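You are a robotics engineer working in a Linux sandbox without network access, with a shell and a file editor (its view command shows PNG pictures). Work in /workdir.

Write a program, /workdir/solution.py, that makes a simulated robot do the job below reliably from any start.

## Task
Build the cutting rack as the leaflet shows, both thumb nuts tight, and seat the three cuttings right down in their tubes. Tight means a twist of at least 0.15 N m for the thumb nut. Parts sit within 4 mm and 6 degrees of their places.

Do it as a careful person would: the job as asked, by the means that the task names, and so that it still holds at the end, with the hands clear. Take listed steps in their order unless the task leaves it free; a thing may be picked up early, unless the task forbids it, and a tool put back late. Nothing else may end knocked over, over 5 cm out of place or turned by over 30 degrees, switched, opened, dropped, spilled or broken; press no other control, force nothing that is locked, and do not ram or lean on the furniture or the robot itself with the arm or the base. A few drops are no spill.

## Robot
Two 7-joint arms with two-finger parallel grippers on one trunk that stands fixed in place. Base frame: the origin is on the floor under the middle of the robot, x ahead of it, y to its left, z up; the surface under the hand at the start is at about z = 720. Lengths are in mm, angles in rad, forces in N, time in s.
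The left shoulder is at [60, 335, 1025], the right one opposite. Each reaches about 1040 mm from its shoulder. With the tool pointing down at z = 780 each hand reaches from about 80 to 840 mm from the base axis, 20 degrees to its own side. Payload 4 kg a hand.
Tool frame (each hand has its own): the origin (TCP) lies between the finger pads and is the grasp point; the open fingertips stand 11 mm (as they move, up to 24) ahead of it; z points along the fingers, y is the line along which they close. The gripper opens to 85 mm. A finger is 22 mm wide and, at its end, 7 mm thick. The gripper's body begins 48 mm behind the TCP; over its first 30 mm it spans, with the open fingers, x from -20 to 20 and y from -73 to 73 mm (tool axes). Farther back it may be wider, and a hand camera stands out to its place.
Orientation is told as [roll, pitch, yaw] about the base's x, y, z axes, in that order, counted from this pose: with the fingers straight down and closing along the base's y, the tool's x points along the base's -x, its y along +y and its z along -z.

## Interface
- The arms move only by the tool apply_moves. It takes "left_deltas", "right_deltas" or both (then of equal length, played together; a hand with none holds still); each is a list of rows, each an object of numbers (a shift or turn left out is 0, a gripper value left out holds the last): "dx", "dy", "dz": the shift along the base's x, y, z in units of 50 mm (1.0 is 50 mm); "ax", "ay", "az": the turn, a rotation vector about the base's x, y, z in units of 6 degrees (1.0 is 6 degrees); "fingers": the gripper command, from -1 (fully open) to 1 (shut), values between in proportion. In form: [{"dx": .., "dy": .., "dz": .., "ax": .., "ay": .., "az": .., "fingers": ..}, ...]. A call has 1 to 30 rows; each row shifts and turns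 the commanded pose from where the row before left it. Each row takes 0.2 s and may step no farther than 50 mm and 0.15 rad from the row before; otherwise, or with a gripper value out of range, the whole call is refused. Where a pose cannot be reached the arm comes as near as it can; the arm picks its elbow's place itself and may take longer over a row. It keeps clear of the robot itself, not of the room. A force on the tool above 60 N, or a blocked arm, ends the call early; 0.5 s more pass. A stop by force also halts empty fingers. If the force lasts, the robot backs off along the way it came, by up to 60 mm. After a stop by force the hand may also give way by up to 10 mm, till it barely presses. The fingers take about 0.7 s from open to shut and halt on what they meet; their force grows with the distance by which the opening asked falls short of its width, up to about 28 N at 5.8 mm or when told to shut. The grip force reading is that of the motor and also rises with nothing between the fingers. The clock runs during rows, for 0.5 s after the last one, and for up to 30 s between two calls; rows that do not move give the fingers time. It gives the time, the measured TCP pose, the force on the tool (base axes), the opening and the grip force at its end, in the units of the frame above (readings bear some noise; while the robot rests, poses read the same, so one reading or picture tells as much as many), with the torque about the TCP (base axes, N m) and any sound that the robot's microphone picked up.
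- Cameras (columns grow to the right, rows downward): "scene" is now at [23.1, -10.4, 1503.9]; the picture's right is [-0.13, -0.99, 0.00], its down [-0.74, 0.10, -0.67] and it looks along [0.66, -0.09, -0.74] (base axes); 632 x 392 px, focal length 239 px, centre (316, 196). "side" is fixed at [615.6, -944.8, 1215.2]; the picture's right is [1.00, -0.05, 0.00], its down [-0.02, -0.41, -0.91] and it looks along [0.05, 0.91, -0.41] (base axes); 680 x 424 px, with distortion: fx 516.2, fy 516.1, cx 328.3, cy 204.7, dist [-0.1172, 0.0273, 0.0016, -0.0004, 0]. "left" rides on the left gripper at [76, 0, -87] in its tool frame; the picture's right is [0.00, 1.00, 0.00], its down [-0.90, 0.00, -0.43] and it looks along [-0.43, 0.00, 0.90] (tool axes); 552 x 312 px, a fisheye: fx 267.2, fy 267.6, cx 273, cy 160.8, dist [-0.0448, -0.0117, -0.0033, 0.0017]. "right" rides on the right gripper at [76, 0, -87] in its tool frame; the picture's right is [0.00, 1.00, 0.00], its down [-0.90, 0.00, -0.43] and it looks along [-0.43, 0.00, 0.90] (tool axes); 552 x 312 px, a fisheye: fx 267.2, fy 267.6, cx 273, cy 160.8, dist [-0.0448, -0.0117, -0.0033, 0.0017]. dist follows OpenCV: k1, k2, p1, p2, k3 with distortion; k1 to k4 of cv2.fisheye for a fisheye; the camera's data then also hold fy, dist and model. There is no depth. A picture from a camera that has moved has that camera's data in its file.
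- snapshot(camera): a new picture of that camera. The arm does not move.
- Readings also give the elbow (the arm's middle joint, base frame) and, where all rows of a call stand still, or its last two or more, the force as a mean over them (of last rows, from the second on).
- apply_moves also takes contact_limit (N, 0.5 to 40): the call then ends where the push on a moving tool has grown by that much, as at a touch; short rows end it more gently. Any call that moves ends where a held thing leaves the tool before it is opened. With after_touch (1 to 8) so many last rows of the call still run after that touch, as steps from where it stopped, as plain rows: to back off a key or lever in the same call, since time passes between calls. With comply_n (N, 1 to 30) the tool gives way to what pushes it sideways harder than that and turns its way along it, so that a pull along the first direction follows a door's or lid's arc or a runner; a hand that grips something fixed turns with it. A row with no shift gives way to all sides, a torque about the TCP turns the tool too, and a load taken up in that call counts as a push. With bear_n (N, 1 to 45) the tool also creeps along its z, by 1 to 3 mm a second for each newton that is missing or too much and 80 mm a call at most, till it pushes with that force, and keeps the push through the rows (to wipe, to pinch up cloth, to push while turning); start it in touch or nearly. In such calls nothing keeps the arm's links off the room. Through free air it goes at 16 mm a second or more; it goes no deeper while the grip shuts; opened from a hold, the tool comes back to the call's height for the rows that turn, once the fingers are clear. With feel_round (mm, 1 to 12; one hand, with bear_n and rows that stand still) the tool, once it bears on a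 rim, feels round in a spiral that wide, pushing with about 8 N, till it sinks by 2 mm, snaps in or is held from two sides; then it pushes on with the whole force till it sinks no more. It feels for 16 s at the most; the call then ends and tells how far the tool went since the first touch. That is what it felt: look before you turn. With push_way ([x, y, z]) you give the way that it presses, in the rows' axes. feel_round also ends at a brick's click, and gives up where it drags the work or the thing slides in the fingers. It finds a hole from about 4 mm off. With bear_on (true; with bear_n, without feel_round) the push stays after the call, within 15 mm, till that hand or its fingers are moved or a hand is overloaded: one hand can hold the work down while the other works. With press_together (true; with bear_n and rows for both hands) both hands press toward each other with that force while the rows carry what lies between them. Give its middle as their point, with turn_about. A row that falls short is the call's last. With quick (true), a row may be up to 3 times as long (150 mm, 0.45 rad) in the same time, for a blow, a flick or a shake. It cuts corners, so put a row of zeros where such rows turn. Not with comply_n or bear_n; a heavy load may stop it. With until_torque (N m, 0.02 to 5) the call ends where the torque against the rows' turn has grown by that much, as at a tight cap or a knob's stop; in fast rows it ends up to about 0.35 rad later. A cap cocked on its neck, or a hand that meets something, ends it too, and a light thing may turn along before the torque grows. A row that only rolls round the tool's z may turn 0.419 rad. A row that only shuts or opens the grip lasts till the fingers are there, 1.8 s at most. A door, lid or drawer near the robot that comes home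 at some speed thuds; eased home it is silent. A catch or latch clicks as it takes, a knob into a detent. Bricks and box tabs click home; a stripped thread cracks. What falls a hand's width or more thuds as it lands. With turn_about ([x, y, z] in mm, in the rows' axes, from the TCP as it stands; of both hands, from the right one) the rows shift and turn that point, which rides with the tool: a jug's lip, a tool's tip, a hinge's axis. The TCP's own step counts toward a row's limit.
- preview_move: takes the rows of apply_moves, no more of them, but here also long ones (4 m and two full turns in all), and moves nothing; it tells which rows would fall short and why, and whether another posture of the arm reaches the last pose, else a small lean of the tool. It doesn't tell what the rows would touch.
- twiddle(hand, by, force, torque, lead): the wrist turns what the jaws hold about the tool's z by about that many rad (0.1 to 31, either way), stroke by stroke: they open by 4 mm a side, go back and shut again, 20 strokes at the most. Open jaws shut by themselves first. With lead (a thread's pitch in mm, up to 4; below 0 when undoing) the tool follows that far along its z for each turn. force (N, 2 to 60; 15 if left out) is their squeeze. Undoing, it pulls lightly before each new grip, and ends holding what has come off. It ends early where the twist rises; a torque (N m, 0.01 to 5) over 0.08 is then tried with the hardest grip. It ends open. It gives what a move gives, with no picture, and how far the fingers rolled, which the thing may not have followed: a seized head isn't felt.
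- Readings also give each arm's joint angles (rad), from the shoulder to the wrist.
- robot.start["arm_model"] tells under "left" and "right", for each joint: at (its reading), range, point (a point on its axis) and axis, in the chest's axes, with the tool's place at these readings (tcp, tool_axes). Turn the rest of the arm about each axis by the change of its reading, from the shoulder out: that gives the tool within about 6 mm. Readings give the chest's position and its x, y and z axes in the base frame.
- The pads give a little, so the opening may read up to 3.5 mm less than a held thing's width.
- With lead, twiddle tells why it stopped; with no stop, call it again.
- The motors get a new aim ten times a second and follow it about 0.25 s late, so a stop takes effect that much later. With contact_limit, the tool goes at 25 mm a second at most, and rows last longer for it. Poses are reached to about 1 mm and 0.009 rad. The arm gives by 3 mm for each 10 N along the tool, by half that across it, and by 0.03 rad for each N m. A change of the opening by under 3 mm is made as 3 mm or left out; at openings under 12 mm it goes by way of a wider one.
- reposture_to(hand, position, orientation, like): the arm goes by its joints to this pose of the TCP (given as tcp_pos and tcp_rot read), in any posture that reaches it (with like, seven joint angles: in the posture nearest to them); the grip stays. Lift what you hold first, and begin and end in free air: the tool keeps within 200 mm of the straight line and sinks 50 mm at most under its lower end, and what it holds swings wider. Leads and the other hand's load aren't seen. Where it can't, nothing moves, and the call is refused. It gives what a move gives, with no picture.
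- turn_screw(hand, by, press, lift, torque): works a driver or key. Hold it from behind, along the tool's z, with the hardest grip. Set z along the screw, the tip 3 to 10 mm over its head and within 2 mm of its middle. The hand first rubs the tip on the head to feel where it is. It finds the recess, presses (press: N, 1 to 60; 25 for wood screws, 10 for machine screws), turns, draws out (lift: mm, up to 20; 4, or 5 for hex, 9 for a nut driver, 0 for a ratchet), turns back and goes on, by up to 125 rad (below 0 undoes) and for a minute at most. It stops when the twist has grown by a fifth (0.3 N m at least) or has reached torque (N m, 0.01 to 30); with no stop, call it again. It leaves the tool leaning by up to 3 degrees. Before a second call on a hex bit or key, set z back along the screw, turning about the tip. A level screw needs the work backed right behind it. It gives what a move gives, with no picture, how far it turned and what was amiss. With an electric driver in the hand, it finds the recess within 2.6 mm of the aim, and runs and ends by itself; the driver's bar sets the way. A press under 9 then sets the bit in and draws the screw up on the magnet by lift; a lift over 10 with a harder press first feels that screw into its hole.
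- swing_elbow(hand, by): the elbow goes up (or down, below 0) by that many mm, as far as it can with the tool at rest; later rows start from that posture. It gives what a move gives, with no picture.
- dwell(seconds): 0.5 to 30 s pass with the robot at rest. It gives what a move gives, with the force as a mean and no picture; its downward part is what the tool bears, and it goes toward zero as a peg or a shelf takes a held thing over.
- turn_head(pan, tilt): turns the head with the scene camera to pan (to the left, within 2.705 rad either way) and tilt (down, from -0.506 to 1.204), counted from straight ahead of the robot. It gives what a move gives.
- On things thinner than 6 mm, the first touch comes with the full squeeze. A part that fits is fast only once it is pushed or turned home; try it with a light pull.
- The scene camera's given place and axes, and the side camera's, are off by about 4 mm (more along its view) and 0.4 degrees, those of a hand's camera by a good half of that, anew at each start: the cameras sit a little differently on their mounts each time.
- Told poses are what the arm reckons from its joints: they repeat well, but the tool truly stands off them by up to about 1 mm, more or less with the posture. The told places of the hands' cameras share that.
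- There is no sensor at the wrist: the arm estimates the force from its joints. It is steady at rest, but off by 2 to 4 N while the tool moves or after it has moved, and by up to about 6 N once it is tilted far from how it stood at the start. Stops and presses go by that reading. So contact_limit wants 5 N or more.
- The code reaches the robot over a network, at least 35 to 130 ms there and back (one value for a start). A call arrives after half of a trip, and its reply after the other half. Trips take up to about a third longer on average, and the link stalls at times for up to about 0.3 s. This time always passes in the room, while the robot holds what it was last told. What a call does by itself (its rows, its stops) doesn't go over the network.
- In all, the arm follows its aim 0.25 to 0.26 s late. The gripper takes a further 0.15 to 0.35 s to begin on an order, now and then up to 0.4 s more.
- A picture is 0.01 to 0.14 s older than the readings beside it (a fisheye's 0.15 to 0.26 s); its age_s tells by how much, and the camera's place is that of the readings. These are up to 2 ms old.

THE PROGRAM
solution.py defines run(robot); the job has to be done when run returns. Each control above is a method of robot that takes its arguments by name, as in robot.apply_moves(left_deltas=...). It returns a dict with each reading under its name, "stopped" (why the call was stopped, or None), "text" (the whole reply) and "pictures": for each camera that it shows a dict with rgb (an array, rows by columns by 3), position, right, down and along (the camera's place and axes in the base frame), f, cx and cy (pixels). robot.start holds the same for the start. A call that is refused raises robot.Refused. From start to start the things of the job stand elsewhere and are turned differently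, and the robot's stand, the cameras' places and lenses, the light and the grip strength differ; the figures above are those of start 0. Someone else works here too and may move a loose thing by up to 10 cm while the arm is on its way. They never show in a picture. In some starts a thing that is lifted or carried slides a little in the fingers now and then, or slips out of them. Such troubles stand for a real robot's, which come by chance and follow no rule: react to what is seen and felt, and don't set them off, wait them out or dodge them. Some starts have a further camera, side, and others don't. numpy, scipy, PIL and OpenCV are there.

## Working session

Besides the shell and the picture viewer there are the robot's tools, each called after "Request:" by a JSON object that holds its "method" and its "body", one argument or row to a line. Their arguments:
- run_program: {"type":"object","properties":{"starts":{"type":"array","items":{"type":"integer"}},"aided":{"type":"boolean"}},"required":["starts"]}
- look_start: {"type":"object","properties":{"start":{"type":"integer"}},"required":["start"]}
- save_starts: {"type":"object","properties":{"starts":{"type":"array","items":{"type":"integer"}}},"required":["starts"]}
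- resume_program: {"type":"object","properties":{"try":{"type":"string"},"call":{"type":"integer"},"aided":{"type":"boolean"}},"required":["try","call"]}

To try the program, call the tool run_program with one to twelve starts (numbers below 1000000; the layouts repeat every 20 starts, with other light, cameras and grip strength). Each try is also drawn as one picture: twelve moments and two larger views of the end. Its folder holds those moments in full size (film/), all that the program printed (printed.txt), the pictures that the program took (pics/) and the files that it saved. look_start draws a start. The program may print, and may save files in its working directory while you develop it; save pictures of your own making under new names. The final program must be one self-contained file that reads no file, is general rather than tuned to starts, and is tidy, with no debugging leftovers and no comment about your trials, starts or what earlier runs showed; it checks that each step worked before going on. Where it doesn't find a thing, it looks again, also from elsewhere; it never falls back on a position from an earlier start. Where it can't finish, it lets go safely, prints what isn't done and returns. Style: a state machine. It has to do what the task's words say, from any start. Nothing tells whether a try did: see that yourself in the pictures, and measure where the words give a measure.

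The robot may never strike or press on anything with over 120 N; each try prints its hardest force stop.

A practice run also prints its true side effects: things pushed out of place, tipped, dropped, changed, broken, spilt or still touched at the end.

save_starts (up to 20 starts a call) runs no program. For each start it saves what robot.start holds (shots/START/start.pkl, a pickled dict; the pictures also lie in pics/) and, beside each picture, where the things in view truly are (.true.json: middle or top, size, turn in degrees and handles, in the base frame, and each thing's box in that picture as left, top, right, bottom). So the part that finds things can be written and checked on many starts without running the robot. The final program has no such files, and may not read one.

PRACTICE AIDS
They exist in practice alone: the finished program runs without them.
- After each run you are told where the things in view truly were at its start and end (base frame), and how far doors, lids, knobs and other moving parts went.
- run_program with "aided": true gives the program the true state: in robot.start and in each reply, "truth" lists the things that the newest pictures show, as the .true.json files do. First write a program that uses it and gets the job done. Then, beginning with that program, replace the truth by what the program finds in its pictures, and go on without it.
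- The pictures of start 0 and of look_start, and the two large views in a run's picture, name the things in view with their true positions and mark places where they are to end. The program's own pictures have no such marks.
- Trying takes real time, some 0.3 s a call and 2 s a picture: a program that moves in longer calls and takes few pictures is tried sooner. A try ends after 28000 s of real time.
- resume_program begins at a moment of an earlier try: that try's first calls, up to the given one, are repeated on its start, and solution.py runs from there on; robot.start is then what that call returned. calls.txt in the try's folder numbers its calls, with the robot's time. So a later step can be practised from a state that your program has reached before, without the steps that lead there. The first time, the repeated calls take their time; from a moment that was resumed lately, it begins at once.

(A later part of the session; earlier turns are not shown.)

```bash
cd /workdir && cat src/z_dev.py mk.sh lg.sh ins.sh tw.sh dw.py dv.py nutset.py; ls runs runs/*025* | head -80
```

```text
# ---- practice harness (not part of the final program)
import pickle, time, traceback, builtins
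np.set_printoptions(precision=1, suppress=True, linewidth=200)
_LOG = open("log.txt", "w")
_S = dict(t=0.0, truth=None, views=[], tag="", job=None)
def _log(*a): builtins.print(f"{_S['t']:6.1f}", *a, file=_LOG, flush=True)
def print(*a): builtins.print(*a); _log("PRINT", *a)
def _fmt(T): return "None" if T is None else f"{T[:3,3]} rot {np.degrees(Rotation.from_matrix(T[:3,:3]).as_rotvec())}"
_NAMES = {"upright": "upright", "rail": "rail", "thumb nut": "nut", "tube": "rooting", "green cutting": "ivy", "pink cutting": "nerve", "yellow cutting": "peper"}
def _true(kind, pose):
    if not _S["truth"] or pose is None: return ""
    c = apply(pose, kind.model.centre)
    ts = [t for t in _S["truth"] if _NAMES[kind.name] in t["name"]]
    if not ts: return "TRUE none"
    t = min(ts, key=lambda t: norm(np.array(t["centre"]) - c))
    return f"TRUE {t['centre']} err {c - t['centre']} yaw {t['yaw']} tilt {t['tilt']}"
_call = Hand.call
def _call2(self, control, **kw):
    t = time.time(); r = _call(self, control, **kw); _S["t"] = r["time"]
    if r.get("truth"): _S["truth"] = r["truth"]
    rows = kw.get(self.name + "_deltas")
    extra = {k: v for k, v in kw.items() if not k.endswith("_deltas") and k not in ("like", "hand")}
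    notes = [l[:110] for l in r["text"].split("\n") if "out of reach" in l or "went since" in l or "rolled" in l or "sound" in l or "heard" in l]
    _log("   ", self.name[0], control[:7], len(rows or []), extra or "", "->", self.pose[:3, 3], f"f{np.round(self.pose[:3,2]*100).astype(int)} y{yaw_of(self.pose):.2f} j7 {self.last_joint:.1f} w{self.opening} F", r[self.name + "_contact_force"], (r["stopped"] or "")[:140], *notes)
    return r
Hand.call = _call2
_follow = Hand.follow
def _follow2(self, poses, stride, **o):
    s = _follow(self, poses, stride, **o)
    if not o and (norm((self.pose - poses[-1])[:3, 3]) > 3 or norm(rotation_between(self.pose, poses[-1])) > 0.03): _log("      MISS", (self.pose - poses[-1])[:3, 3], np.degrees(rotation_between(poses[-1], self.pose)))
    return s
Hand.follow = _follow2
_look = Hand.look
def _look2(self):
    got = {}
    class Spy:
        def snapshot(s, **kw):
            got.update(robot.snapshot(**kw)); return got
    robot, self.robot = self.robot, Spy()
    try: v = _look(self)
    finally: self.robot = robot
    if got.get("truth"): _S["truth"] = got["truth"]
    j = _S["job"]; p = dict(got["pictures"][self.name]); p["rgb"] = cv2.imencode(".png", np.asarray(p["rgb"]))[1]
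    v.index = len(_S["views"])
    _S["views"].append(dict(tag=_S["tag"], step=j.step and j.step.name, hand=self.name, pic=p, cam=v.pose, tool=self.pose, opening=self.opening, truth=_S["truth"], t=_S["t"], held=j.held, base=j.scene.base,
        parts=[(q.kind.name, q.pose) for q in j.scene.parts], holders=[T for m, T in j.scene.fixtures], fits=[]))
    _log("    look", v.index, f"mount {self.mount_support:.2f}" if v.index < 6 else "")
    return v
Hand.look = _look2
_locate = locate
_Q = dict(on=False)
def locate(model, guess, views, spread, *a, **kw):
    pose, support = _locate(model, guess, views, spread, *a, **kw)
    if _Q["on"]:
        kind = next((k for k in SUPPLY if k.model is model), None)
        d = inverse(guess) @ pose
        _log("      fit", kind.name if kind else "rack", f"{support:.2f}", pose[:3, 3], "moved", (pose - guess)[:3, 3], np.degrees(rotation_between(guess, pose)), f"tilt {np.degrees(tilt_of(pose)):.1f}", _true(kind, pose) if kind else "")
        for v in views: _S["views"][v.index]["fits"].append((kind.name if kind else "rack", guess, pose, support, np.array(spread)))
    return pose, support
def _loud(name):
    f = getattr(Job, name)
    def g(self, *a, **kw):
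        _Q["on"] = True
        try: return f(self, *a, **kw)
        finally: _Q["on"] = False
    setattr(Job, name, g)
for _n in ("sight_part", "sight_base", "stud_offset"): _loud(_n)
_search = search
def search(kind, views, rests, *a, **kw):
    t = time.time(); f = _search(kind, views, rests, *a, **kw)
    _log("      search", kind.name, len(rests), f"{time.time()-t:.1f}s", "; ".join(f"{s:.2f} {np.round(p[:3,3]).astype(int)} t{np.degrees(tilt_of(p)):.0f}" for s, p in f[:5]))
    return f
def _state(name):
    f = getattr(Job, name)
    def g(self):
        _S["tag"] = name; _log(name.upper(), self.step.name if self.step else "")
        r = f(self)
        if name == "plan_move": _log("      plan", self.plan.hand.name, f"{self.plan.cost:.2f}", self.plan.pick[:3, 3], np.round(self.plan.pick[:3, 2] * 100), self.plan.place[:3, 3], np.round(self.plan.place[:3, 2] * 100), "ruled out", [len(h.ruled_out) for h in self.hands])
        if name == "read_leaflet": _log("      ", [s.name for s in self.steps[-3:]])
        return r
    setattr(Job, name, g)
for _n in "get_ready survey read_leaflet plan_move approach pick align insert verify fasten lay_down put_back inspect retire".split(): _state(_n)
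def run(robot):
    job = _S["job"] = Job(robot); t = time.time()
    try:
        if "dev_hook" in globals(): dev_hook(job, robot)
        job.run()
    except Exception:
        print(traceback.format_exc())
    finally:
        pickle.dump(_S["views"], open("views.pkl", "wb")); _log("real", round(time.time() - t), "cpu", round(time.process_time()))
#!/bin/bash
# mk.sh [dev [hook]] : builds solution.py
cd /workdir
if [ "$1" = dev ]; then cat src/[a-y]*.py src/z_dev.py $2 > solution.py; else cat src/[a-y]*.py > solution.py; fi
python3 -c "import ast;ast.parse(open('solution.py').read())" && wc -l solution.py
#!/bin/bash
# lg.sh run t0 t1 : compact log
awk -v a=$2 -v b=$3 '$1+0>=a && $1+0<=b' runs/$1/log.txt | grep -v " look " | sed -E "s/apply_m//; s/\{'contact_limit': ([0-9.]+)\}/L\1/; s/\{'bear_n.*\} ->/FEEL ->/; s/twiddle.*->/twiddle/; s/stopped in row ([0-9]+) \([a-z]+ hand\)/STOP\1/; s/ +/ /g; s/\[ /[/g; s/the (right|left) tool went since the first touch/WENT/" | cut -c1-${W:-165}
#!/bin/bash
# ins.sh run... : insertion summary
for r in "$@"; do echo "== $r"; awk '/ INSERT /{f=1; printf "%s %s %s\n",$3,$4,$5; next} /^ *[0-9.]+ [A-Z_]+( |$)/{if($2!="PRINT")f=0} /PRINT/{print} f&&/contact_limit|bear_n/{print}' runs/$r/log.txt | sed -E "s/apply_m//; s/\{'contact_limit': ([0-9.]+)\}/L\1/; s/\{'bear_n.*\} ->/FEEL ->/; s/ f\[.*j7 [-0-9.]+//; s/stopped in row ([0-9]+) .*/STOP\1/; s/ +/ /g" | cut -c1-150; done
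#!/bin/bash
for r in "$@"; do echo "== $r"; grep -E "twiddle|PRINT|FASTEN|MISS" runs/$r/log.txt | sed -E "s/twiddle.*->//; s/the twist at the wrist rose to the torque asked for/TWIST/; s/ +/ /g" | cut -c1-${W:-150} | head -${N:-22}; done
"""offline helpers for harness runs"""
from dv import *
KINDS={k.name:k for k in SUPPLY}
_r={}
def R(run):
    if run not in _r:
        if len(_r)>3: _r.clear()
        _r[run]=pickle.load(open(f'/workdir/runs/{run}/views.pkl','rb'))
    return _r[run]
def W(run,i):
    e=R(run)[i]; p=dict(e['pic']); p['rgb']=cv2.imdecode(p['rgb'],1)
    v=View(p,e['cam'],[(finger_shade(round(e['opening'])),e['tool'])]); v.e=e; v.tool=e['tool']; return v
def sheet(run,ids,name,cols=3,s=.75,gamma=.75):
    ims=[]
    for i in ids:
        v=W(run,i); im=(255*(v.rgb/255.)**gamma).astype(np.uint8)
        ims.append(label(cv2.resize(im,None,fx=s,fy=s,interpolation=cv2.INTER_AREA),f"{i} {v.e['tag']} {v.e['step']}"))
    save(f'/workdir/v/{name}.png',grid(ims,cols))
"""offline helpers"""
import pickle,glob,sys,os
import numpy as np, cv2
from cam import save,grid
G={}
for f in sorted(glob.glob('/workdir/src/[a-y]*.py')): exec(compile(open(f).read(),f,'exec'),G)
globals().update({k:v for k,v in G.items() if not k.startswith('__')})
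np.set_printoptions(precision=2,suppress=True,linewidth=170)
RUNS=[f'runs/016_start{k}' for k in(1,2,3,4)]+[f'runs/017_start{k}' for k in(7,8,10,11,12,13,14,15)]
_c={}
def L(run):
    if run not in _c:
        _c.clear(); _c[run]={e['tag']:e for e in pickle.load(open(f'/workdir/{run}/log.pkl','rb'))}
    return _c[run]
def campose(p):
    T=np.eye(4); T[:3,:3]=Rotation.from_matrix(np.c_[p['right'],p['down'],p['along']]).as_matrix(); T[:3,3]=p['position']; return T
def tcp(e):
    h=e['cam']; T=np.eye(4); T[:3,:3]=Rotation.from_euler('xyz',e['st'][h+'_tcp_rot']).as_matrix(); T=T@DOWN; T[:3,3]=e['st'][h+'_tcp_pos']; return T
def overlay(view,items,s=3,crop=None,pad=15,gamma=.75,blockers=()):
    E=[Edges(m,T,view,blockers) for m,T in items]
    U=np.concatenate([e.pixels for e in E])
    H,W=view.rgb.shape[:2]
    if crop is None:
        if len(U)==0: crop=(0,0,W,H)
        else: crop=(max(0,int(U[:,0].min()-pad)),max(0,int(U[:,1].min()-pad)),min(W,int(U[:,0].max()+pad)),min(H,int(U[:,1].max()+pad)))
    x0,y0,x1,y1=crop
    if s>20: s=s/max(x1-x0,y1-y0)
    im=(255*(view.rgb[y0:y1,x0:x1]/255.)**gamma).astype(np.uint8)
    im=cv2.resize(im,None,fx=s,fy=s,interpolation=cv2.INTER_CUBIC)
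    for k,e in enumerate(E):
        for u in e.pixels: cv2.circle(im,(int(((u[0]-x0+.5)*s-.5)*16),int(((u[1]-y0+.5)*s-.5)*16)),14,[(0,255,0),(0,255,255),(255,0,255),(0,80,255)][k%4],-1,cv2.LINE_AA,4)
    return im
def label(im,t):
    im=im.copy(); cv2.putText(im,t,(3,14),0,.5,(0,0,0),3); cv2.putText(im,t,(3,14),0,.5,(255,255,255),1); return im
def vec(A,B):
    "B relative to A in A's axes: mm, degrees"
    D=inverse(A)@B; return np.r_[D[:3,3],np.degrees(Rotation.from_matrix(D[:3,:3]).as_rotvec())]
def ortho(view,T,x0,x1,y0,y1,s):
    "plane z=0 of T; columns along y, rows along x"
    xs=np.arange(x0,x1,1/s); ys=np.arange(y0,y1,1/s)
    P=np.stack(np.broadcast_arrays(xs[:,None],ys[None],0.),-1)
    return cv2.remap(view.rgb,view.project(apply(T,P)).astype(np.float32),None,cv2.INTER_CUBIC)
def rule(im,x0,x1,y0,y1,s,step=10,col=(0,255,255)):
    im=np.ascontiguousarray(np.clip(im,0,255).astype(np.uint8))
    for x in np.arange(np.ceil(x0/step)*step,x1,step):
        cv2.putText(im,f'{x:g}',(0,int((x-x0)*s)+4),0,.35,(0,0,255),1)
        for y in np.arange(np.ceil(y0/step)*step,y1,step): cv2.circle(im,(int(round((y-y0)*s)),int(round((x-x0)*s))),1,col,-1)
    for y in np.arange(np.ceil(y0/step)*step,y1,step): cv2.putText(im,f'{y:g}',(int((y-y0)*s)-8,10),0,.35,(0,0,255),1)
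    return im
def truth(e,n): return [t for t in e['st']['truth'] if n in t['name']]
_m={}
def mounts(run):
    if run not in _m:
        k=int(run.split('start')[1]); st=pickle.load(open(f'/workdir/shots/{k}/start.pkl','rb')); _m[run]={}
        for h in('left','right'):
            p=st['pictures'][h]; told=inverse(tcp(dict(cam=h,st=st)))@camera_pose(p)
            _m[run][h]=(told,true_mount(p,told,st[h+'_gripper_width'])[0])
    return _m[run]
def V(run,tag):
    e=L(run)[tag]; told,true=mounts(run)[e['cam']]; T=tcp(e)
    v=View(e['pic'],T@true,[(finger_shade(round(e['st'][e['cam']+'_gripper_width'])),T)]); v.tool=T; v.e=e
    return v
def shape_fit(make,p0,sp,obs,iters=3,br=1):
    "obs: list of dict(views,pose,spread,axes,blockers)"
    from scipy.spatial import cKDTree
    from bundle import collect
    p=np.array(p0,float); sp=np.array(sp,float)
    for it in range(iters):
        m=make(p); dP=[]
        for d in np.eye(len(p)):
            q=make(p+2e-3*d).points; dd=q[cKDTree(q).query(m.points)[1]]-m.points; dd[norm(dd)>.02]=0; dP.append(dd/2e-3)
        dP=np.stack(dP,-1); H=np.diag(1/sp**2); g=-H@(p-p0); RR=[]
        for o in obs:
            ax=o.get('axes',np.eye(4)); Q,o['q']=fit(m,o['pose'],o['views'],o['spread'],ax,blockers=o.get('blockers',()),brightness=br); o['fit']=Q
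            if o['q']<.4: continue
            c=apply(o['pose'],m.centre); Js=[];Jp=[];r=[];ww=[]
            for v in o['views']:
                E=Edges(m,Q,v,o.get('blockers',()))
                if not len(E.points): continue
                off,st=E.steps_near(v,3,br); mm=st*np.exp(-.5*(off/1.5)**2); k=mm.argmax(1); i=np.arange(len(k)); pull=np.einsum('ni,nij->nj',E.across,E.jacobian)
                r.append(off[i,k]); ww.append(E.weights/6*st[i,k]*(mm[i,k]>.1)); Js.append(np.einsum('nj,njk->nk',pull@Q[:3,:3],dP[E.index])); Jp.append(np.c_[pull@ax[:3,:3],np.cross(E.points-c,pull)@ax[:3,:3]])
            Js,Jp,r,ww=map(np.concatenate,(Js,Jp,r,ww)); ww=ww/(1+(r/1.)**2); pr=1/np.array(o['spread'])**2
            dx=np.r_[(apply(Q,m.centre)-c)@ax[:3,:3],rotation_between(o['pose'],Q)@ax[:3,:3]]
            Hp=Jp.T@(Jp*ww[:,None])+np.diag(pr); C=Js.T@(Jp*ww[:,None])
            H+=Js.T@(Js*ww[:,None])-C@np.linalg.solve(Hp,C.T); g+=Js.T@(ww*r)-C@np.linalg.solve(Hp,Jp.T@(ww*r)-pr*dx); RR.append(np.median(abs(r[ww>0])))
        p=p+np.linalg.solve(H,g); print(p,'res',round(np.mean(RR),3),'n',len(RR),'q',round(np.mean([o['q'] for o in obs]),2))
    print('sd',np.sqrt(np.diag(np.linalg.inv(H))))
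    return make(p)
def near(m,T,v,span=(5,5,0),step=1,br=1,bl=()):
    S=lattice(span,[step]*3); return shift(*S[scan(m,T,[v],S,bl,br).argmax()])@T
from dw import *
ALL=['024_start0','024_start1']+[f'025_start{k}' for k in range(2,12)]
KEY={"upright": "upright", "rail": "rail", "thumb nut": "nut", "tube": "rooting", "green cutting": "ivy", "pink cutting": "nerve", "yellow cutting": "peper"}
def tru(e,n,g):
    c=apply(g,KINDS[n].model.centre); ts=[t for t in e['truth'] if KEY[n] in t['name']]
    return min(ts,key=lambda t:norm(np.array(t['centre'])-c)) if ts else None
def first_aligns(name,runs=ALL):
    for run in runs:
        r=R(run)
        for i,e in enumerate(r):
            if e['tag']=='align' and r[i-1]['tag']=='approach' and e['fits'] and name in e['fits'][0][0]: yield run,i
runs:
002_start2
003_start0
004_start0
005_start0
006_start0
007_start0
008_start0
009_start0
010_start0
011_start0
012_start0
013_start0
014_start0
015_start0
016_start1
016_start2
016_start3
016_start4
017_start10
017_start11
017_start12
017_start13
017_start14
017_start15
017_start4
017_start5
017_start6
017_start7
017_start8
017_start9
018_start0
019_start0
020_start0
021_start0
022_start0
023_start0
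024_start0
024_start1
025_start10
025_start11
025_start2
025_start3
025_start4
025_start5
025_start6
025_start7
025_start8
025_start9

runs/025_start10:
calls.txt
film
film.png
log.txt
pics
printed.txt
solution.py
views.pkl

runs/025_start11:
calls.txt
film
film.png
log.txt
pics
printed.txt
solution.py
views.pkl

runs/025_start2:
calls.txt
film
film.png
log.txt
pics
printed.txt
solution.py
views.pkl
```

View /workdir/start0/pics/000_scene.png

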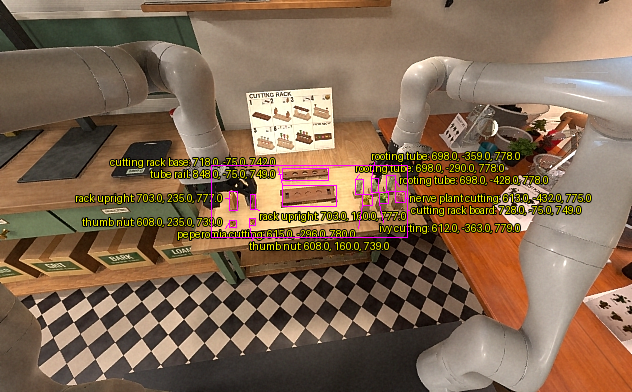

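```bash
cd /workdir && N=40 W=190 ./tw.sh 025_start5 025_start9; N=20 ./tw.sh 025_start2; grep -n -i -m3 -A12 "twiddle" runs/025_start5/calls.txt | cut -c1-250 | head -30
```

```text
== 025_start5
 105.9 PRINT left upright: the part slipped out of the fingers
 160.7 MISS [-0.2 -0.3 -3.3] [ 0. -0.1 -0.1]
 186.6 MISS [-0.4 -0.2 -4.6] [0. 0. 0.]
 226.6 MISS [-2. 2.2 -6.2] [ 0.1 0.8 -0.5]
 227.6 FASTEN right thumb nut
 269.5 r [ 717.1 -166.3 846.9] f[ -1 0 -100] y1.42 j7 -1.8 w35.1 F [-0.7, 0.6, 0.4] fingers rolled: 7.994
 313.2 r [ 716.4 -165.6 845.2] f[ 1 -1 -100] y2.84 j7 -0.5 w35.1 F [-0.6, 0.5, -0.5] fingers rolled: 7.994
 348.5 r [ 715.8 -164.4 846.6] f[ 0 -1 -100] y1.12 j7 -2.1 w35.1 F [-0.5, -0.4, 0.4] fingers rolled: 7.994
 392.3 r [ 716.4 -166.7 846.5] f[ 0 1 -100] y2.54 j7 -0.8 w35.1 F [-0.4, 0.2, 0.2] fingers rolled: 7.994
 429.9 r [ 715.4 -165.4 845.5] f[ 1 0 -100] y0.83 j7 -2.4 w35.5 F [-1.0, -0.2, 1.3] fingers rolled: 7.994
 489.6 r [ 718. -167.2 844. ] f[ 0 1 -100] y2.26 j7 -1.1 w35.5 F [-0.9, -0.2, 0.1] fingers rolled: 7.994
 547.1 r [ 716.9 -164.4 847.1] f[ 0 0 -100] y-2.86 j7 0.0 w36.7 F [0.0, 0.2, -0.6] TWIST fingers rolled: 5.114
 587.9 r [ 718.3 -165.9 846.5] f[ -1 0 -100] y1.70 j7 -1.6 w35.5 F [-0.6, 0.1, -1.1] fingers rolled: 7.994
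 638.9 r [ 717.3 -165.7 845. ] f[ 0 0 -100] y3.14 j7 -0.2 w36.7 F [-0.8, -2.2, 0.5] fingers rolled: 7.994
 642.4 PRINT right thumb nut: the nut does not get tight
 642.4 FASTEN right thumb nut
 682.9 r [ 717.1 -164.9 847.1] f[ 0 0 -100] y2.22 j7 -1.1 w35.9 F [-1.1, 0.9, -0.7] it turns too hard, or the strokes slip, at about 0.29 N m fingers rolled: 3.491
 685.4 PRINT right thumb nut: the nut does not get tight
 685.4 FASTEN right thumb nut
 735.1 r [ 716.7 -165.1 844.1] f[ 0 0 -100] y1.43 j7 -1.8 w36.3 F [-0.3, -0.2, -0.1] fingers rolled: 7.994
 792.5 r [ 716.8 -165.9 843.7] f[ 0 -1 -100] y2.88 j7 -0.5 w35.1 F [-0.5, 0.2, 0.3] fingers rolled: 7.994
 846.6 r [ 716.6 -165.4 844.8] f[ 0 0 -100] y1.17 j7 -2.1 w35.5 F [-1.4, 0.5, 0.8] fingers rolled: 7.994
 895.8 r [ 717.3 -165. 844.7] f[ -1 0 -100] y2.60 j7 -0.8 w35.5 F [-0.4, -0.1, 0.1] fingers rolled: 7.994
 924.2 r [ 717.1 -165.1 844.9] f[ -1 0 -100] y-3.09 j7 -0.2 w36.7 F [-0.9, 0.4, -0.9] TWIST fingers rolled: 2.094
 964.1 r [ 716.5 -166.2 845. ] f[ 0 0 -100] y1.48 j7 -1.8 w35.5 F [-1.9, 0.0, 1.6] fingers rolled: 7.994
1014.7 r [ 716.7 -164.8 846.6] f[ -1 0 -100] y2.91 j7 -0.5 w36.7 F [-0.2, -0.8, -0.6] fingers rolled: 7.994
1057.4 r [ 716.9 -165.7 844.7] f[ 0 -1 -100] y1.19 j7 -2.1 w36.3 F [-1.4, 0.3, 0.0] fingers rolled: 7.994
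1109.7 r [ 716.9 -165.3 843.8] f[ 0 0 -100] y2.64 j7 -0.7 w35.5 F [-1.6, 0.2, 1.3] fingers rolled: 7.994
1113.2 PRINT right thumb nut: the nut does not get tight
1113.2 FASTEN right thumb nut
1160.0 r [ 717.2 -165.4 847. ] f[ 0 1 -100] y1.43 j7 -1.8 w35.9 F [-1.9, -0.4, -0.3] fingers rolled: 7.994
1209.3 r [ 717.3 -164.8 844.5] f[ -1 -1 -100] y2.86 j7 -0.5 w36.3 F [-2.2, 0.6, 0.6] fingers rolled: 7.994
1252.2 r [ 717.1 -165.8 844.8] f[ 0 0 -100] y1.16 j7 -2.1 w36.3 F [-2.5, 0.8, 0.2] fingers rolled: 7.994
1302.3 r [ 716.2 -164.5 846.8] f[ 1 0 -100] y2.60 j7 -0.8 w35.5 F [-2.5, -0.4, 0.0] fingers rolled: 7.994
1334.6 r [ 716.5 -164.6 846.7] f[ 1 0 -100] y1.98 j7 -1.3 w35.9 F [-2.4, 0.1, 0.3] it turns too hard, or the strokes slip, at about 0.29 N m fingers rolled: 3.56
1337.3 PRINT right thumb nut: the nut does not get tight
1337.3 FASTEN right thumb nut
1378.2 r [ 717.1 -165.5 844.9] f[ 1 -1 -100] y2.03 j7 -1.3 w35.5 F [-1.8, 0.0, -0.1] it turns too hard, or the strokes slip, at about 0.28 N m fingers rolled: 3.927
1380.9 PRINT right thumb nut: the nut does not get tight
1380.9 FASTEN right thumb nut
== 025_start9
 70.6 MISS [ 0.5 0.2 -3.7] [ 0.1 -0.2 0.1]
 126.0 MISS [ 0.1 -0.9 -4.2] [ 0.1 0.4 -0. ]
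 165.4 MISS [-0.7 1.9 -6.9] [0.1 0.4 1. ]
 166.3 FASTEN right thumb nut
 208.3 r [ 717.4 -164.2 848.1] f[ 0 0 -100] y1.42 j7 -1.8 w35.2 F [-0.6, 0.4, 0.1] fingers rolled: 7.994
 252.2 r [ 717.4 -165. 846.8] f[ 0 -1 -100] y2.85 j7 -0.5 w35.2 F [-0.8, -1.4, 0.9] fingers rolled: 7.994
 287.1 r [ 717.7 -164.8 846.8] f[ 0 0 -100] y1.12 j7 -2.1 w35.2 F [-0.9, 0.5, 0.1] fingers rolled: 7.994
 331.9 r [ 717. -164.1 847.7] f[ 0 1 -100] y2.55 j7 -0.8 w35.6 F [-0.6, -1.4, 0.3] fingers rolled: 7.994
 386.1 r [ 716.6 -164. 847.3] f[ 0 0 -100] y2.47 j7 -0.9 w36.1 F [-1.3, 0.5, 0.4] TWIST fingers rolled: 6.737
 419.1 r [ 717.6 -164.5 848.4] f[ 0 0 -100] y1.43 j7 -1.8 w36.1 F [-1.2, 0.2, 0.6] TWIST fingers rolled: 3.857
 471.6 r [ 718.1 -164.9 848.6] f[ 0 0 -100] y2.88 j7 -0.5 w36.1 F [-0.5, -1.6, 0.3] fingers rolled: 7.994
 520.2 r [ 716.8 -164. 848.2] f[ 0 0 -100] y2.46 j7 -0.9 w36.8 F [-0.7, 0.0, 0.2] TWIST fingers rolled: 6.266
 552.9 r [ 717.5 -164.6 848.3] f[ 0 0 -100] y1.91 j7 -1.4 w36.1 F [-0.6, 0.7, -0.6] TWIST fingers rolled: 3.229
 556.5 PRINT right thumb nut: the nut does not get tight
 556.5 FASTEN right thumb nut
 605.0 r [ 717. -165.1 847.5] f[ 1 1 -100] y1.41 j7 -1.8 w35.6 F [-1.8, -1.0, -1.3] fingers rolled: 7.994
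 631.3 r [ 718. -164.2 847.8] f[ 0 0 -100] y3.00 j7 -0.4 w35.6 F [-1.3, -0.7, -0.2] TWIST fingers rolled: 1.571
 675.6 r [ 717.4 -165.2 848.3] f[ 0 0 -100] y1.28 j7 -2.0 w36.1 F [-1.3, 0.3, 0.3] fingers rolled: 7.994
 729.1 r [ 717.6 -165. 848.9] f[ 0 0 -100] y2.71 j7 -0.6 w36.1 F [-0.5, 0.8, 0.1] fingers rolled: 7.994
 761.6 r [ 717. -163.9 848. ] f[ 0 0 -100] y1.81 j7 -1.5 w36.8 F [-0.8, -0.2, -0.3] TWIST fingers rolled: 3.595
 812.1 r [ 716.9 -165. 848.3] f[ 1 1 -100] y-3.04 j7 -0.1 w36.1 F [-1.3, -0.4, 0.2] fingers rolled: 7.994
 848.9 r [ 718.1 -164.3 847.4] f[ 0 0 -100] y2.91 j7 -0.5 w36.8 F [-2.4, -1.4, 0.2] TWIST fingers rolled: 3.508
 880.4 r [ 717.4 -164.7 847.8] f[ 0 0 -100] y2.87 j7 -0.5 w35.6 F [-1.0, -0.4, 0.0] TWIST fingers rolled: 3.176
 920.3 r [ 717. -164.7 848.4] f[ 0 1 -100] y2.69 j7 -0.7 w36.1 F [0.2, -0.3, -0.3] TWIST fingers rolled: 2.653
 923.7 PRINT right thumb nut: the nut does not get tight
 923.7 FASTEN right thumb nut
 974.0 r [ 717. -164.5 847.3] f[ 0 0 -100] y-3.08 j7 -0.2 w36.1 F [-1.5, -0.6, -1.2] TWIST fingers rolled: 3.438
1063.1 r [ 718. -164.5 848.9] f[ 1 0 -100] y-3.11 j7 -0.2 w36.1 F [-1.3, 0.0, 0.4] TWIST fingers rolled: 6.667
1126.3 r [ 717.9 -165.6 847.7] f[ 0 0 -100] y2.64 j7 -0.7 w36.1 F [-0.5, -0.2, 0.1] TWIST fingers rolled: 6.126
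1168.4 r [ 716.9 -164. 848.3] f[ 1 0 -100] y0.93 j7 -2.3 w36.8 F [-1.8, -0.3, -1.2] fingers rolled: 7.994
1232.5 r [ 717.1 -164.8 848.1] f[ 1 0 -100] y-1.17 j7 1.7 w36.1 F [-0.4, -0.9, 0.3] fingers rolled: 7.994
1287.0 r [ 716.4 -164.3 847.6] f[ 0 0 -100] y-0.09 j7 -3.1 w36.1 F [-1.4, -0.1, -0.4] fingers rolled: 7.994
1305.8 r [ 715.2 -165.4 854.7] f[ 1 1 -100] y3.05 j7 0.1 w0.0 F [-2.6, -0.1, -0.1] the grip shut on nothing fingers rolled: 0.0
1308.7 PRINT right thumb nut: the nut does not get tight
1308.7 FASTEN right thumb nut
1311.2 PRINT right thumb nut: the nut is not on its stud
1347.0 PRINT right thumb nut: the part and the rack can't both be made out
1348.5 PRINT right thumb nut: the part and the rack can't both be made out
1350.0 PRINT right thumb nut: the part and the rack can't both be made out
1351.5 PRINT right thumb nut: the part and the rack can't both be made out
== 025_start2
 140.7 MISS [-0.7 0.2 -4.4] [ 0. -0.1 -0. ]
 172.2 MISS [-0. -0.3 -4.3] [0. 0. 0.]
 194.9 MISS [-0.3 0.6 -3.8] [-0. -0.1 -0. ]
 194.9 FASTEN right thumb nut
 237.3 r [ 718. -164. 849.3] f[ 2 0 -100] y1.42 j7 -1.8 w35.6 F [-0.1, -0.2, 0.2] fingers rolled: 7.994
 281.1 r [ 718. -164.2 848.3] f[ 0 1 -100] y2.85 j7 -0.5 w35.6 F [-0.6, -1.0, 0.0] fingers rolled: 7.994
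 316.5 r [ 719. -164.4 849.4] f[ 0 0 -100] y1.13 j7 -2.1 w35.6 F [0.3, -0.9, -1.3] fingers rolled: 7.994
 359.8 r [ 717.3 -164.6 848.7] f[ 0 1 -100] y2.55 j7 -0.8 w35.6 F [0.0, -0.5, -0.6] fingers rolled: 7.994
 401.1 r [ 717.6 -163.9 849.8] f[ 0 0 -100] y-2.87 j7 0.0 w36.4 F [-1.2, -0.1, -0.3] TWIST fingers rolled: 6.196
 413.7 r [ 718.7 -164.1 849.8] f[ 0 0 -100] y-2.98 j7 -0.1 w35.6 F [-0.6, -0.2, -1.2] TWIST fingers rolled: 0.035
 439.6 MISS [-0.8 -0.8 -4. ] [0. 0. 0.]
 439.6 FASTEN left thumb nut
 489.2 l [715.8 16.6 851.1] f[ 2 -1 -100] y1.42 j7 1.3 w35.2 F [-1.5, 0.3, 0.0] fingers rolled: 7.994
 533.4 l [716.6 15.3 850.8] f[ 4 -3 -100] y2.85 j7 -0.1 w35.6 F [-1.5, -0.5, -0.1] fingers rolled: 7.994
 568.8 l [715.5 16.2 850.7] f[ 2 -2 -100] y1.13 j7 1.6 w35.6 F [-0.1, -0.7, -1.0] fingers rolled: 7.994
 613.5 l [716.5 16.2 849.3] f[ 3 -1 -100] y2.54 j7 0.2 w35.6 F [-1.0, -0.7, -0.2] fingers rolled: 7.994
 654.5 l [716.1 16. 851.1] f[ 3 -2 -100] y-2.69 j7 -0.9 w35.6 F [0.6, 0.2, -1.5] TWIST fingers rolled: 6.161
 667.0 l [718.3 15.4 850. ] f[ 3 -1 -100] y-2.74 j7 -0.8 w35.6 F [1.4, -0.7, 0.3] TWIST fingers rolled: 0.035
 750.5 MISS [-2.9 1.2 -8.5] [0. 0.5 0.1]
 875.3 MISS [ 0.1 1.2 -5.2] [0.3 0.8 1. ]
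106:106 269.5 s twiddle
107-107 270.5 s apply_moves
108:108 313.2 s twiddle
109-109 314.3 s apply_moves
110:110 348.5 s twiddle
111-111 349.4 s apply_moves
112-112 392.3 s twiddle
113-113 393.2 s apply_moves
114-114 429.9 s twiddle
115-115 430.9 s apply_moves
116-116 489.6 s twiddle
117-117 490.6 s apply_moves
118-118 547.1 s twiddle
119-119 548.0 s apply_moves
120-120 587.9 s twiddle
121-121 588.9 s apply_moves
122-122 638.9 s twiddle
```

```bash
cd /workdir && for r in 025_start7 025_start8 025_start2 025_start4 025_start10 024_start0 024_start1; do ./ins.sh $r | awk '/^==/{print} /tube|cutting/{f=1} /upright|rail|nut/{f=0} f' | head -22 | cut -c1-130; done
```

```text
== 025_start7
left tube 
 930.9 r 30 L7.0 -> [711.7 -32.3 852.8] w23.0 F [-2.4, 0.2, 2.0] 
 931.9 r 2 L7.0 -> [712.3 -32.8 850.8] w23.0 F [-1.5, -1.3, 5.1] 
middle tube 
 953.5 r 30 L7.0 -> [712.3 -78.4 916.7] w24.0 F [-1.0, 1.9, 1.5] STOP11
 962.9 r 2 FEEL -> [714. -75.3 854.4] w24.0 F [-1.3, -0.2, 2.2] STOP2
 965.6 PRINT middle tube: the part does not go in
 966.9 PRINT middle tube: the part and the rack can't both be made out
 968.4 PRINT middle tube: the part and the rack can't both be made out
 970.0 PRINT middle tube: the part and the rack can't both be made out
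 989.9 PRINT middle tube: the part and the rack can't both be made out
 991.4 PRINT middle tube: the part and the rack can't both be made out
 993.0 PRINT middle tube: the part and the rack can't both be made out
1005.3 PRINT Not done: middle tube, right tube, green cutting, pink cutting, yellow cutting.
== 025_start8
left tube 
 695.0 r 30 L7.0 -> [712.3 -32.2 914.6] w23.1 F [-1.4, 1.4, 1.4] STOP10
 702.3 r 2 FEEL -> [714.2 -31.6 852.5] w23.1 F [-1.6, 0.4, 0.7] STOP2
 705.0 PRINT left tube: the part does not go in
left tube 
 713.6 r 30 L7.0 -> [710.4 -33.3 914.5] w23.1 F [-0.2, 0.3, 0.6] STOP10
 725.5 r 2 FEEL -> [710.8 -36. 847.4] w23.1 F [-3.3, 0.6, 1.6] STOP2
middle tube 
 746.8 r 30 L7.0 -> [711.9 -78. 915.6] w23.9 F [-1.2, 0.3, -0.3] STOP11
 758.5 r 2 FEEL -> [715.6 -81.2 853. ] w23.9 F [-0.9, -0.1, -0.4] STOP2
 761.2 PRINT middle tube: the part does not go in
middle tube 
 766.7 r 30 L7.0 -> [711. -78.2 915.6] w23.9 F [0.1, 3.7, -0.8] STOP11
 774.2 r 2 FEEL -> [713.3 -75.7 853.4] w23.9 F [-0.7, 0.7, 1.3] STOP2
 776.9 PRINT middle tube: the part does not go in
middle tube 
 781.3 r 30 L7.0 -> [711.1 -81.5 927.7] w23.9 F [-0.8, -1.8, -0.7] STOP5
 788.5 r 2 FEEL -> [713.2 -84.9 854. ] w23.9 F [-2.0, -0.5, 1.3] STOP2
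 791.2 PRINT middle tube: the part does not go in
 792.6 PRINT middle tube: the part and the rack can't both be made out
 810.8 PRINT middle tube: the fingers shut at 0.0 mm
== 025_start2
left tube 
 692.4 r 30 L7.0 -> [713.5 -31.3 921.4] w23.2 F [-0.9, -0.4, 1.0] STOP9
 703.5 r 2 FEEL -> [712.6 -35.1 848.9] w23.2 F [-0.7, -0.2, 0.2] STOP2
middle tube 
 725.9 r 30 L7.0 -> [711.9 -79.3 913.8] w24.0 F [0.3, -1.0, -0.6] STOP11
 747.1 r 2 FEEL -> [711.5 -77.5 847.4] w23.6 F [-2.0, -4.0, 9.0] the right tool went since the first touch: [-1.0, 0.8, -0.2]
right tube 
 774.8 r 30 L7.0 -> [ 711.2 -124.2 850.6] w24.0 F [-0.1, -0.8, 1.0] 
 775.8 r 2 L7.0 -> [ 711.9 -123.9 849.4] w24.0 F [-1.0, -1.9, 3.3] 
green cutting 
 802.1 r 22 L7.0 -> [699.7 -33.5 852.2] w24.8 F [0.4, -1.0, 5.0] 
pink cutting 
 828.6 r 22 L7.0 -> [700.7 -79.3 853.4] w25.2 F [-1.1, 0.6, 4.4] 
yellow cutting 
 854.6 r 23 L7.0 -> [ 703.1 -125.3 851. ] w25.2 F [-0.8, -1.4, 9.5] 
 871.5 r 2 FEEL -> [ 705.5 -123.9 851.2] w24.8 F [-1.7, -2.2, 9.4] the right tool went since the first touch: [2.4, 1.3, 0.0]
== 025_start4
left tube 
 685.3 r 30 L7.0 -> [712.2 -32.9 848.3] w23.2 F [-2.0, 2.0, 4.4] 
 686.1 r 1 L7.0 -> [712.2 -32.9 848.3] w23.2 F [-1.6, 2.2, 4.8] 
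middle tube 
 708.2 r 30 L7.0 -> [712.5 -79.6 915.9] w23.9 F [-2.1, 1.6, 2.1] STOP10
 719.7 r 2 FEEL -> [711.1 -83. 850.6] w23.9 F [-0.8, 1.8, 2.1] STOP2
right tube 
 740.7 r 30 L7.0 -> [ 712.3 -126.9 914.7] w23.9 F [-0.9, 1.2, 3.4] STOP10
 752.3 r 2 FEEL -> [ 715.2 -128.9 848.6] w23.9 F [-0.7, 0.9, 2.0] STOP2
green cutting 
 777.4 r 22 L7.0 -> [701.5 -34.6 853.8] w25.1 F [-0.4, 1.1, 7.5] 
pink cutting 
 804.1 r 22 L7.0 -> [701.6 -81.2 853. ] w24.8 F [-1.6, 0.2, 6.3] 
yellow cutting 
 829.7 r 23 L7.0 -> [ 701.1 -127.2 851.3] w24.8 F [-1.5, 1.4, 7.8] 
== 025_start10
left tube 
 691.7 r 30 L7.0 -> [713. -31.1 850.5] w23.0 F [1.3, 0.2, -0.4] 
 692.7 r 2 L7.0 -> [713.3 -31.4 849.9] w23.0 F [0.6, -0.2, 1.2] 
middle tube 
 722.2 r 30 L7.0 -> [710.7 -78.6 848.9] w24.1 F [-0.5, -0.5, 1.3] 
 723.0 r 1 L7.0 -> [710.6 -78.6 848.9] w24.1 F [-0.4, -0.4, 1.4] 
right tube 
 750.3 r 30 L7.0 -> [ 711.3 -124.5 847.9] w24.1 F [-0.3, -2.1, 2.3] 
 751.1 r 1 L7.0 -> [ 711.5 -124.4 847. ] w24.1 F [-0.1, -1.7, 1.1] 
green cutting 
 777.1 r 22 L7.0 -> [700.6 -33.5 853.6] w24.8 F [-3.9, -1.8, 1.6] 
pink cutting 
 805.3 r 23 L7.0 -> [703. -78.8 854.3] w24.8 F [-3.0, 1.1, 5.5] 
 822.1 r 2 FEEL -> [705.7 -77.3 853.9] w24.8 F [-3.8, -0.7, 5.6] the right tool went since the first touch: [2.6, 1.3, -0.3]
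yellow cutting 
 849.6 r 22 L7.0 -> [ 703. -125.6 849.1] w24.8 F [-1.1, -1.7, 1.7] STOP22
== 024_start0
left tube 
 690.2 r 30 L7.0 -> [713.2 -32.4 914.8] w23.2 F [0.8, -2.2, -0.4] STOP11
 711.4 r 2 FEEL -> [709.4 -31.8 847.9] w23.2 F [2.5, -5.5, 8.0] the right tool went since the first touch: [-3.8, 0.7, -0.2]
 714.7 PRINT left tube: the arm fell short
middle tube 
 740.2 r 30 L7.0 -> [711.4 -79. 848.7] w24.0 F [0.0, -0.7, 3.4] 
 741.0 r 1 L7.0 -> [711.4 -79. 848.7] w24.0 F [0.1, -0.7, 3.1] 
right tube 
 764.6 r 30 L7.0 -> [ 712.6 -125.2 914.9] w24.0 F [3.0, -1.6, 0.6] STOP10
 776.0 r 2 FEEL -> [ 711.4 -127.9 848.3] w24.0 F [0.4, -1.5, 0.7] STOP2
green cutting 
 801.8 r 22 L7.0 -> [701.3 -33.6 854. ] w24.8 F [0.7, -3.8, 7.4] 
pink cutting 
 831.1 r 22 L7.0 -> [701. -80.4 851.8] w24.4 F [0.5, -1.9, 2.2] STOP22
yellow cutting 
 857.0 r 22 L7.0 -> [ 702.5 -127.5 846.2] w25.2 F [0.3, -2.4, 5.7] 
== 024_start1
left tube 
 680.3 r 30 L7.0 -> [711.3 -33.1 847.8] w23.2 F [1.9, 0.3, 2.1] 
 681.0 r 1 L7.0 -> [711.2 -33.1 847.8] w23.2 F [2.3, 0.3, 2.1] 
middle tube 
 707.7 r 30 L7.0 -> [712.1 -77.1 850.5] w24.0 F [1.8, -0.4, 0.9] 
 708.6 r 2 L7.0 -> [712.5 -77. 849.4] w24.0 F [1.7, -1.0, 3.3] 
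right tube 
 734.5 r 30 L7.0 -> [ 710.8 -124.3 847.3] w24.0 F [2.1, 0.5, 0.0] 
 735.4 r 2 L7.0 -> [ 711.4 -124.2 846.6] w24.0 F [1.3, 1.1, 3.3] 
green cutting 
 761.4 r 23 L7.0 -> [702.4 -36.5 853.4] w25.2 F [1.2, -0.3, 5.4] 
pink cutting 
 786.8 r 23 L7.0 -> [700.5 -79.8 853.7] w25.2 F [0.7, 2.9, 3.5] 
yellow cutting 
 811.5 r 23 L7.0 -> [ 701.1 -125.3 850.9] w24.8 F [2.5, 1.7, 1.4] STOP22
 817.2 r 2 FEEL -> [ 701.3 -123.5 843.7] w24.8 F [2.0, 0.2, 1.3] STOP2
```

```bash
cd /workdir && awk '$1+0>=685 && $1+0<=730' runs/025_start8/log.txt | cut -c1-330 | sed -E "s/ +/ /g"; awk '$1+0>=700 && $1+0<=760' runs/025_start2/log.txt | grep -E "bear_n|contact_limit" | cut -c1-330 | sed -E "s/ +/ /g"
```

```text
 685.8 r apply_m 13 {'contact_limit': 7.0} -> [ 690.7 -292.1 832.3] f[ 47 13 -88] y-2.87 j7 0.5 w52.5 F [-1.6, 0.4, -0.9] 
 687.3 r apply_m 1 -> [ 690.5 -291.9 833.1] f[ 47 13 -88] y-2.87 j7 0.5 w23.1 F [-0.9, 0.0, -0.7] 
 687.3 ALIGN left tube
 691.2 r apply_m 16 -> [711.6 -32.9 941.6] f[ 42 24 -88] y-2.62 j7 0.2 w23.1 F [-2.5, -0.3, -2.0] 
 691.2 look 29 
 691.2 fit tube 0.81 [720.4 -28. 839.9] moved [ 2.1 1.3 -0.7] [ 0.9 -1.5 0. ] tilt 1.7 TRUE [718.0, -29.0, 887.0] err [ 1.1 0.3 -1. ] yaw -76.0 tilt 0
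 691.2 fit tube 0.81 [720.6 -27.2 839.9] moved [ 2.3 2.2 -0.7] [ 1.5 -1.6 0.2] tilt 2.1 TRUE [718.0, -29.0, 887.0] err [ 1.2 0.7 -1.1] yaw -76.0 tilt 0
 691.2 fit rack 0.63 [717.3 -74.7 752.1] moved [-0.9 -0.3 0.8] [-0. -0. 0.6] tilt 0.0 
 692.5 r apply_m 3 -> [710.8 -31.8 934.2] f[ 39 23 -89] y-2.62 j7 0.2 w23.1 F [-0.4, 0.3, 0.9] 
 692.5 INSERT left tube
 695.0 r apply_m 30 {'contact_limit': 7.0} -> [712.3 -32.2 914.6] f[ 39 23 -89] y-2.62 j7 0.2 w23.1 F [-1.4, 1.4, 1.4] stopped in row 10 (right hand): the force on the tool changed by as much as was asked; the commanded pose now lies on the row's line, as far
 702.3 r apply_m 2 {'bear_n': 8, 'feel_round': 3, 'push_way': [0, 0, -1]} -> [714.2 -31.6 852.5] f[ 36 20 -91] y-2.62 j7 0.2 w23.1 F [-1.6, 0.4, 0.7] stopped in row 2 (right hand): it sank and bears again, or is held from two sides; the commanded pose is now the measured one the right tool went since the first touch: [2.2, 
 702.3 look 30 
 702.3 fit tube 0.83 [716.5 -31.1 750.8] moved [0.3 0.2 0.4] [ 0.1 -0.1 -0. ] tilt 2.7 TRUE [717.0, -30.0, 797.0] err [ 1.2 0.3 -0.2] yaw -75.0 tilt 5
 702.3 fit tube 0.83 [718.7 -29.1 751.1] moved [2.6 2.2 0.7] [ 1.3 -1.5 -0. ] tilt 0.9 TRUE [717.0, -30.0, 797.0] err [2.4 1.3 0.1] yaw -75.0 tilt 5
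 705.0 r apply_m 10 -> [714.1 -31.5 934.7] f[ 36 20 -91] y-2.62 j7 0.2 w23.1 F [-0.6, -1.2, -1.6] 
 705.0 PRINT left tube: the part does not go in
 705.0 ALIGN left tube
 706.4 r apply_m 4 -> [711.6 -32.4 943.3] f[ 39 23 -89] y-2.62 j7 0.2 w23.1 F [-2.3, 1.3, -0.7] 
 706.4 look 31 
 706.4 fit tube 0.81 [713.8 -30.8 841.2] moved [-3.9 -2.2 -0.6] [-1.4 2.4 0. ] tilt 2.7 TRUE [716.0, -30.0, 888.0] err [-0.2 0.2 -0.8] yaw -75.0 tilt 2
 706.4 fit tube 0.81 [713.8 -30.9 841.1] moved [-3.9 -2.3 -0.7] [-1.4 2.4 0. ] tilt 2.7 TRUE [716.0, -30.0, 888.0] err [-0.2 0.1 -0.9] yaw -75.0 tilt 2
 706.4 fit rack 0.65 [717.3 -75.8 752.1] moved [-1. -1.4 0.8] [-0.1 -0.1 0.5] tilt 0.1 
 708.0 r apply_m 4 -> [709.6 -33.3 943.7] f[ 43 24 -87] y-2.62 j7 0.2 w23.1 F [-1.8, 0.1, -0.7] 
 708.0 look 32 
 708.0 fit tube 0.80 [720.2 -28.2 842.3] moved [3.9 2. 0.4] [ 1.3 -2.5 -0. ] tilt 2.7 TRUE [717.0, -30.0, 889.0] err [ 1.1 1.1 -0.7] yaw -75.0 tilt 0
 708.0 fit tube 0.80 [720.2 -28.2 842.3] moved [3.9 2. 0.5] [ 1.2 -2.4 -0. ] tilt 2.7 TRUE [717.0, -30.0, 889.0] err [ 1.1 1.1 -0.7] yaw -75.0 tilt 0
 708.0 fit rack 0.63 [717.2 -75.7 752.6] moved [-1.1 -1.3 1.3] [-0. -0.1 0.5] tilt 0.1 
 709.6 r apply_m 4 -> [711.3 -33.6 944.3] f[ 39 23 -89] y-2.61 j7 0.2 w23.1 F [-1.6, 1.6, -2.0] 
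 709.6 look 33 
 709.6 fit tube 0.81 [714. -31.7 842.1] moved [-4. -2.2 -0.4] [-1.4 2.5 0. ] tilt 2.4 TRUE [716.0, -30.0, 889.0] err [-0.3 -0.8 -0.9] yaw -75.0 tilt 2
 709.6 fit tube 0.81 [713.7 -30.3 842.3] moved [-4.2 -0.8 -0.2] [-0.5 2.6 0.2] tilt 2.3 TRUE [716.0, -30.0, 889.0] err [-0.4 -0.1 -0.7] yaw -75.0 tilt 2
 709.6 fit rack 0.64 [717.3 -75.8 752. ] moved [-1. -1.4 0.7] [-0. -0.1 0.4] tilt 0.1 
 711.0 r apply_m 3 -> [709.8 -33.5 933.6] f[ 42 24 -87] y-2.62 j7 0.2 w23.1 F [-1.7, 0.0, 0.2] 
 711.0 INSERT left tube
 713.6 r apply_m 30 {'contact_limit': 7.0} -> [710.4 -33.3 914.5] f[ 43 24 -87] y-2.62 j7 0.2 w23.1 F [-0.2, 0.3, 0.6] stopped in row 10 (right hand): the force on the tool changed by as much as was asked; the commanded pose now lies on the row's line, as far
 725.5 r apply_m 2 {'bear_n': 8, 'feel_round': 3, 'push_way': [0, 0, -1]} -> [710.8 -36. 847.4] f[ 43 28 -86] y-2.62 j7 0.2 w23.1 F [-3.3, 0.6, 1.6] stopped in row 2 (right hand): it sank and bears again, or is held from two sides; the commanded pose is now the measured one the right tool went since the first touch: [0.4, 
 725.5 look 34 
 725.5 fit tube 0.79 [717.9 -28.5 746.4] moved [0. 0.1 0.7] [-0. 0.1 0. ] tilt 2.0 TRUE [718.0, -30.0, 793.0] err [-0.3 -0.1 -0.6] yaw -75.0 tilt 2
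 725.5 fit tube 0.80 [721.9 -25.6 747.2] moved [4. 3.1 1.5] [ 1.9 -2.4 0.1] tilt 4.7 TRUE [718.0, -30.0, 793.0] err [1.7 1.3 0.1] yaw -75.0 tilt 2
 727.0 r apply_m 1 -> [710.7 -36. 847.4] f[ 43 28 -86] y-2.62 j7 0.2 w51.2 F [-2.0, 0.7, 0.8] 
 728.4 r apply_m 4 -> [691.2 -48.8 886.5] f[ 43 28 -86] y-2.62 j7 0.2 w51.2 F [-0.8, -0.2, 0.7] 
 728.4 VERIFY left tube
 728.4 look 35 
 728.4 fit rack 0.67 [717.7 -75.8 752. ] moved [-0.6 -1.4 0.7] [-0.2 -0.1 0.3] tilt 0.2 
 728.4 fit tube 0.90 [717.4 -29.7 746.7] moved [-0. 0.1 -0.1] [-0.5 -0. 0. ] tilt 0.7 TRUE [717.0, -29.0, 793.0] err [ 0.2 -0.2 -0.2] yaw -75.0 tilt 0
 728.4 fit tube 0.90 [717.3 -29.7 746.7] moved [-0.1 0.1 -0.2] [-0.5 0. 0.2] tilt 0.7 TRUE [717.0, -29.0, 793.0] err [ 0.2 -0.2 -0.3] yaw -75.0 tilt 0
 728.4 PLAN_MOVE middle tube
 728.4 plan right 0.06 [ 690.4 -358.6 832.9] [ 48. -2. -88.] [711.7 -78.2 847.2] [ 42. 24. -88.] ruled out [0, 0]
 728.4 APPROACH middle tube
 703.5 r apply_m 2 {'bear_n': 8, 'feel_round': 3, 'push_way': [0, 0, -1]} -> [712.6 -35.1 848.9] f[ 44 28 -85] y-2.62 j7 0.2 w23.2 F [-0.7, -0.2, 0.2] stopped in row 2 (right hand): it sank and bears again, or is held from two sides; the commanded pose is now the measured one the right tool went since the first touch: [-1.2
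 716.4 r apply_m 13 {'contact_limit': 7.0} -> [ 690.4 -358.4 832.9] f[ 46 -2 -89] y-3.13 j7 0.2 w52.4 F [-1.2, -1.0, 1.1] 
 725.9 r apply_m 30 {'contact_limit': 7.0} -> [711.9 -79.3 913.8] f[ 41 23 -88] y-2.62 j7 0.2 w24.0 F [0.3, -1.0, -0.6] stopped in row 11 (right hand): the force on the tool changed by as much as was asked; the commanded pose now lies on the row's line, as far
 747.1 r apply_m 2 {'bear_n': 8, 'feel_round': 3, 'push_way': [0, 0, -1]} -> [711.5 -77.5 847.4] f[ 42 23 -88] y-2.61 j7 0.2 w23.6 F [-2.0, -4.0, 9.0] the right tool went since the first touch: [-1.0, 0.8, -0.2]
```

```bash
cd /workdir && grep -n -E " (69[0-9])\.[0-9] s" runs/025_start8/calls.txt; head -c 1500 explib.py; cat runs/025_start8/calls.txt | head -5
```

```text
147:147 691.2 s apply_moves
148:148 691.2 s snapshot
149:149 692.5 s apply_moves
150:150 695.0 s apply_moves
import numpy as np, pickle, time
from scipy.spatial.transform import Rotation as Rot
R0=np.diag([-1.,1,-1])
def rpy(r): return Rot.from_euler('xyz',r)
class X:
    def __init__(s,robot):
        s.r=robot; s.last=robot.start; s.log=[]
    def pose(s,h): return np.array(s.last[h+'_tcp_pos'],float), rpy(s.last[h+'_tcp_rot'])
    def rows(s,h,p,r=(0,0,0),step=45,f=None,nmin=1):
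        p0,r0=s.pose(h)
        d=np.array(p,float)-p0; w=(rpy(r)*r0.inv()).as_rotvec()
        n=max(nmin,int(np.ceil(max(np.linalg.norm(d)/step,np.linalg.norm(w)/0.14))))
        row=dict(zip(('dx','dy','dz','ax','ay','az'),map(float,np.r_[d/50,w/np.radians(6)]/n)))
        if f is not None: row['fingers']=f
        return [dict(row) for _ in range(n)]
    def go(s,h,p,r=(0,0,0),step=45,f=None,still=1,**kw):
        rows=s.rows(h,p,r,step,f)+[{} for _ in range(still)]
        return s.call('apply_moves',**{h+'_deltas':rows},**kw)
    def call(s,name,**kw):
        t=time.time()
        o=getattr(s.r,name)(**kw); s.last={**s.last,**o}; s.o=o
        return o
    def show(s,h,tag=''):
        o=s.last
        print(tag,'t',o['time'],h,o[h+'_tcp_pos'],o[h+'_tcp_rot'],'F',o[h+'_contact_force'],'T',o[h+'_torque'],'w',o[h+'_gripper_width'],o[h+'_grip_force'],'stop',(o.get('stopped') or '')[:60])
    def snap(s,c,tag):
        o=s.call('snapshot',camera=c)
        s.log.append(dict(tag=tag,cam=c,pic=o['pictures'][c],st={k:v for k,v in s.last.items() if k not in('pictures','arm_model')}))
    def dump(s,n='log.1 0.1 s snapshot
2 15.3 s reposture_to
3 15.4 s snapshot
4 18.9 s reposture_to
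5 25.5 s apply_moves
```

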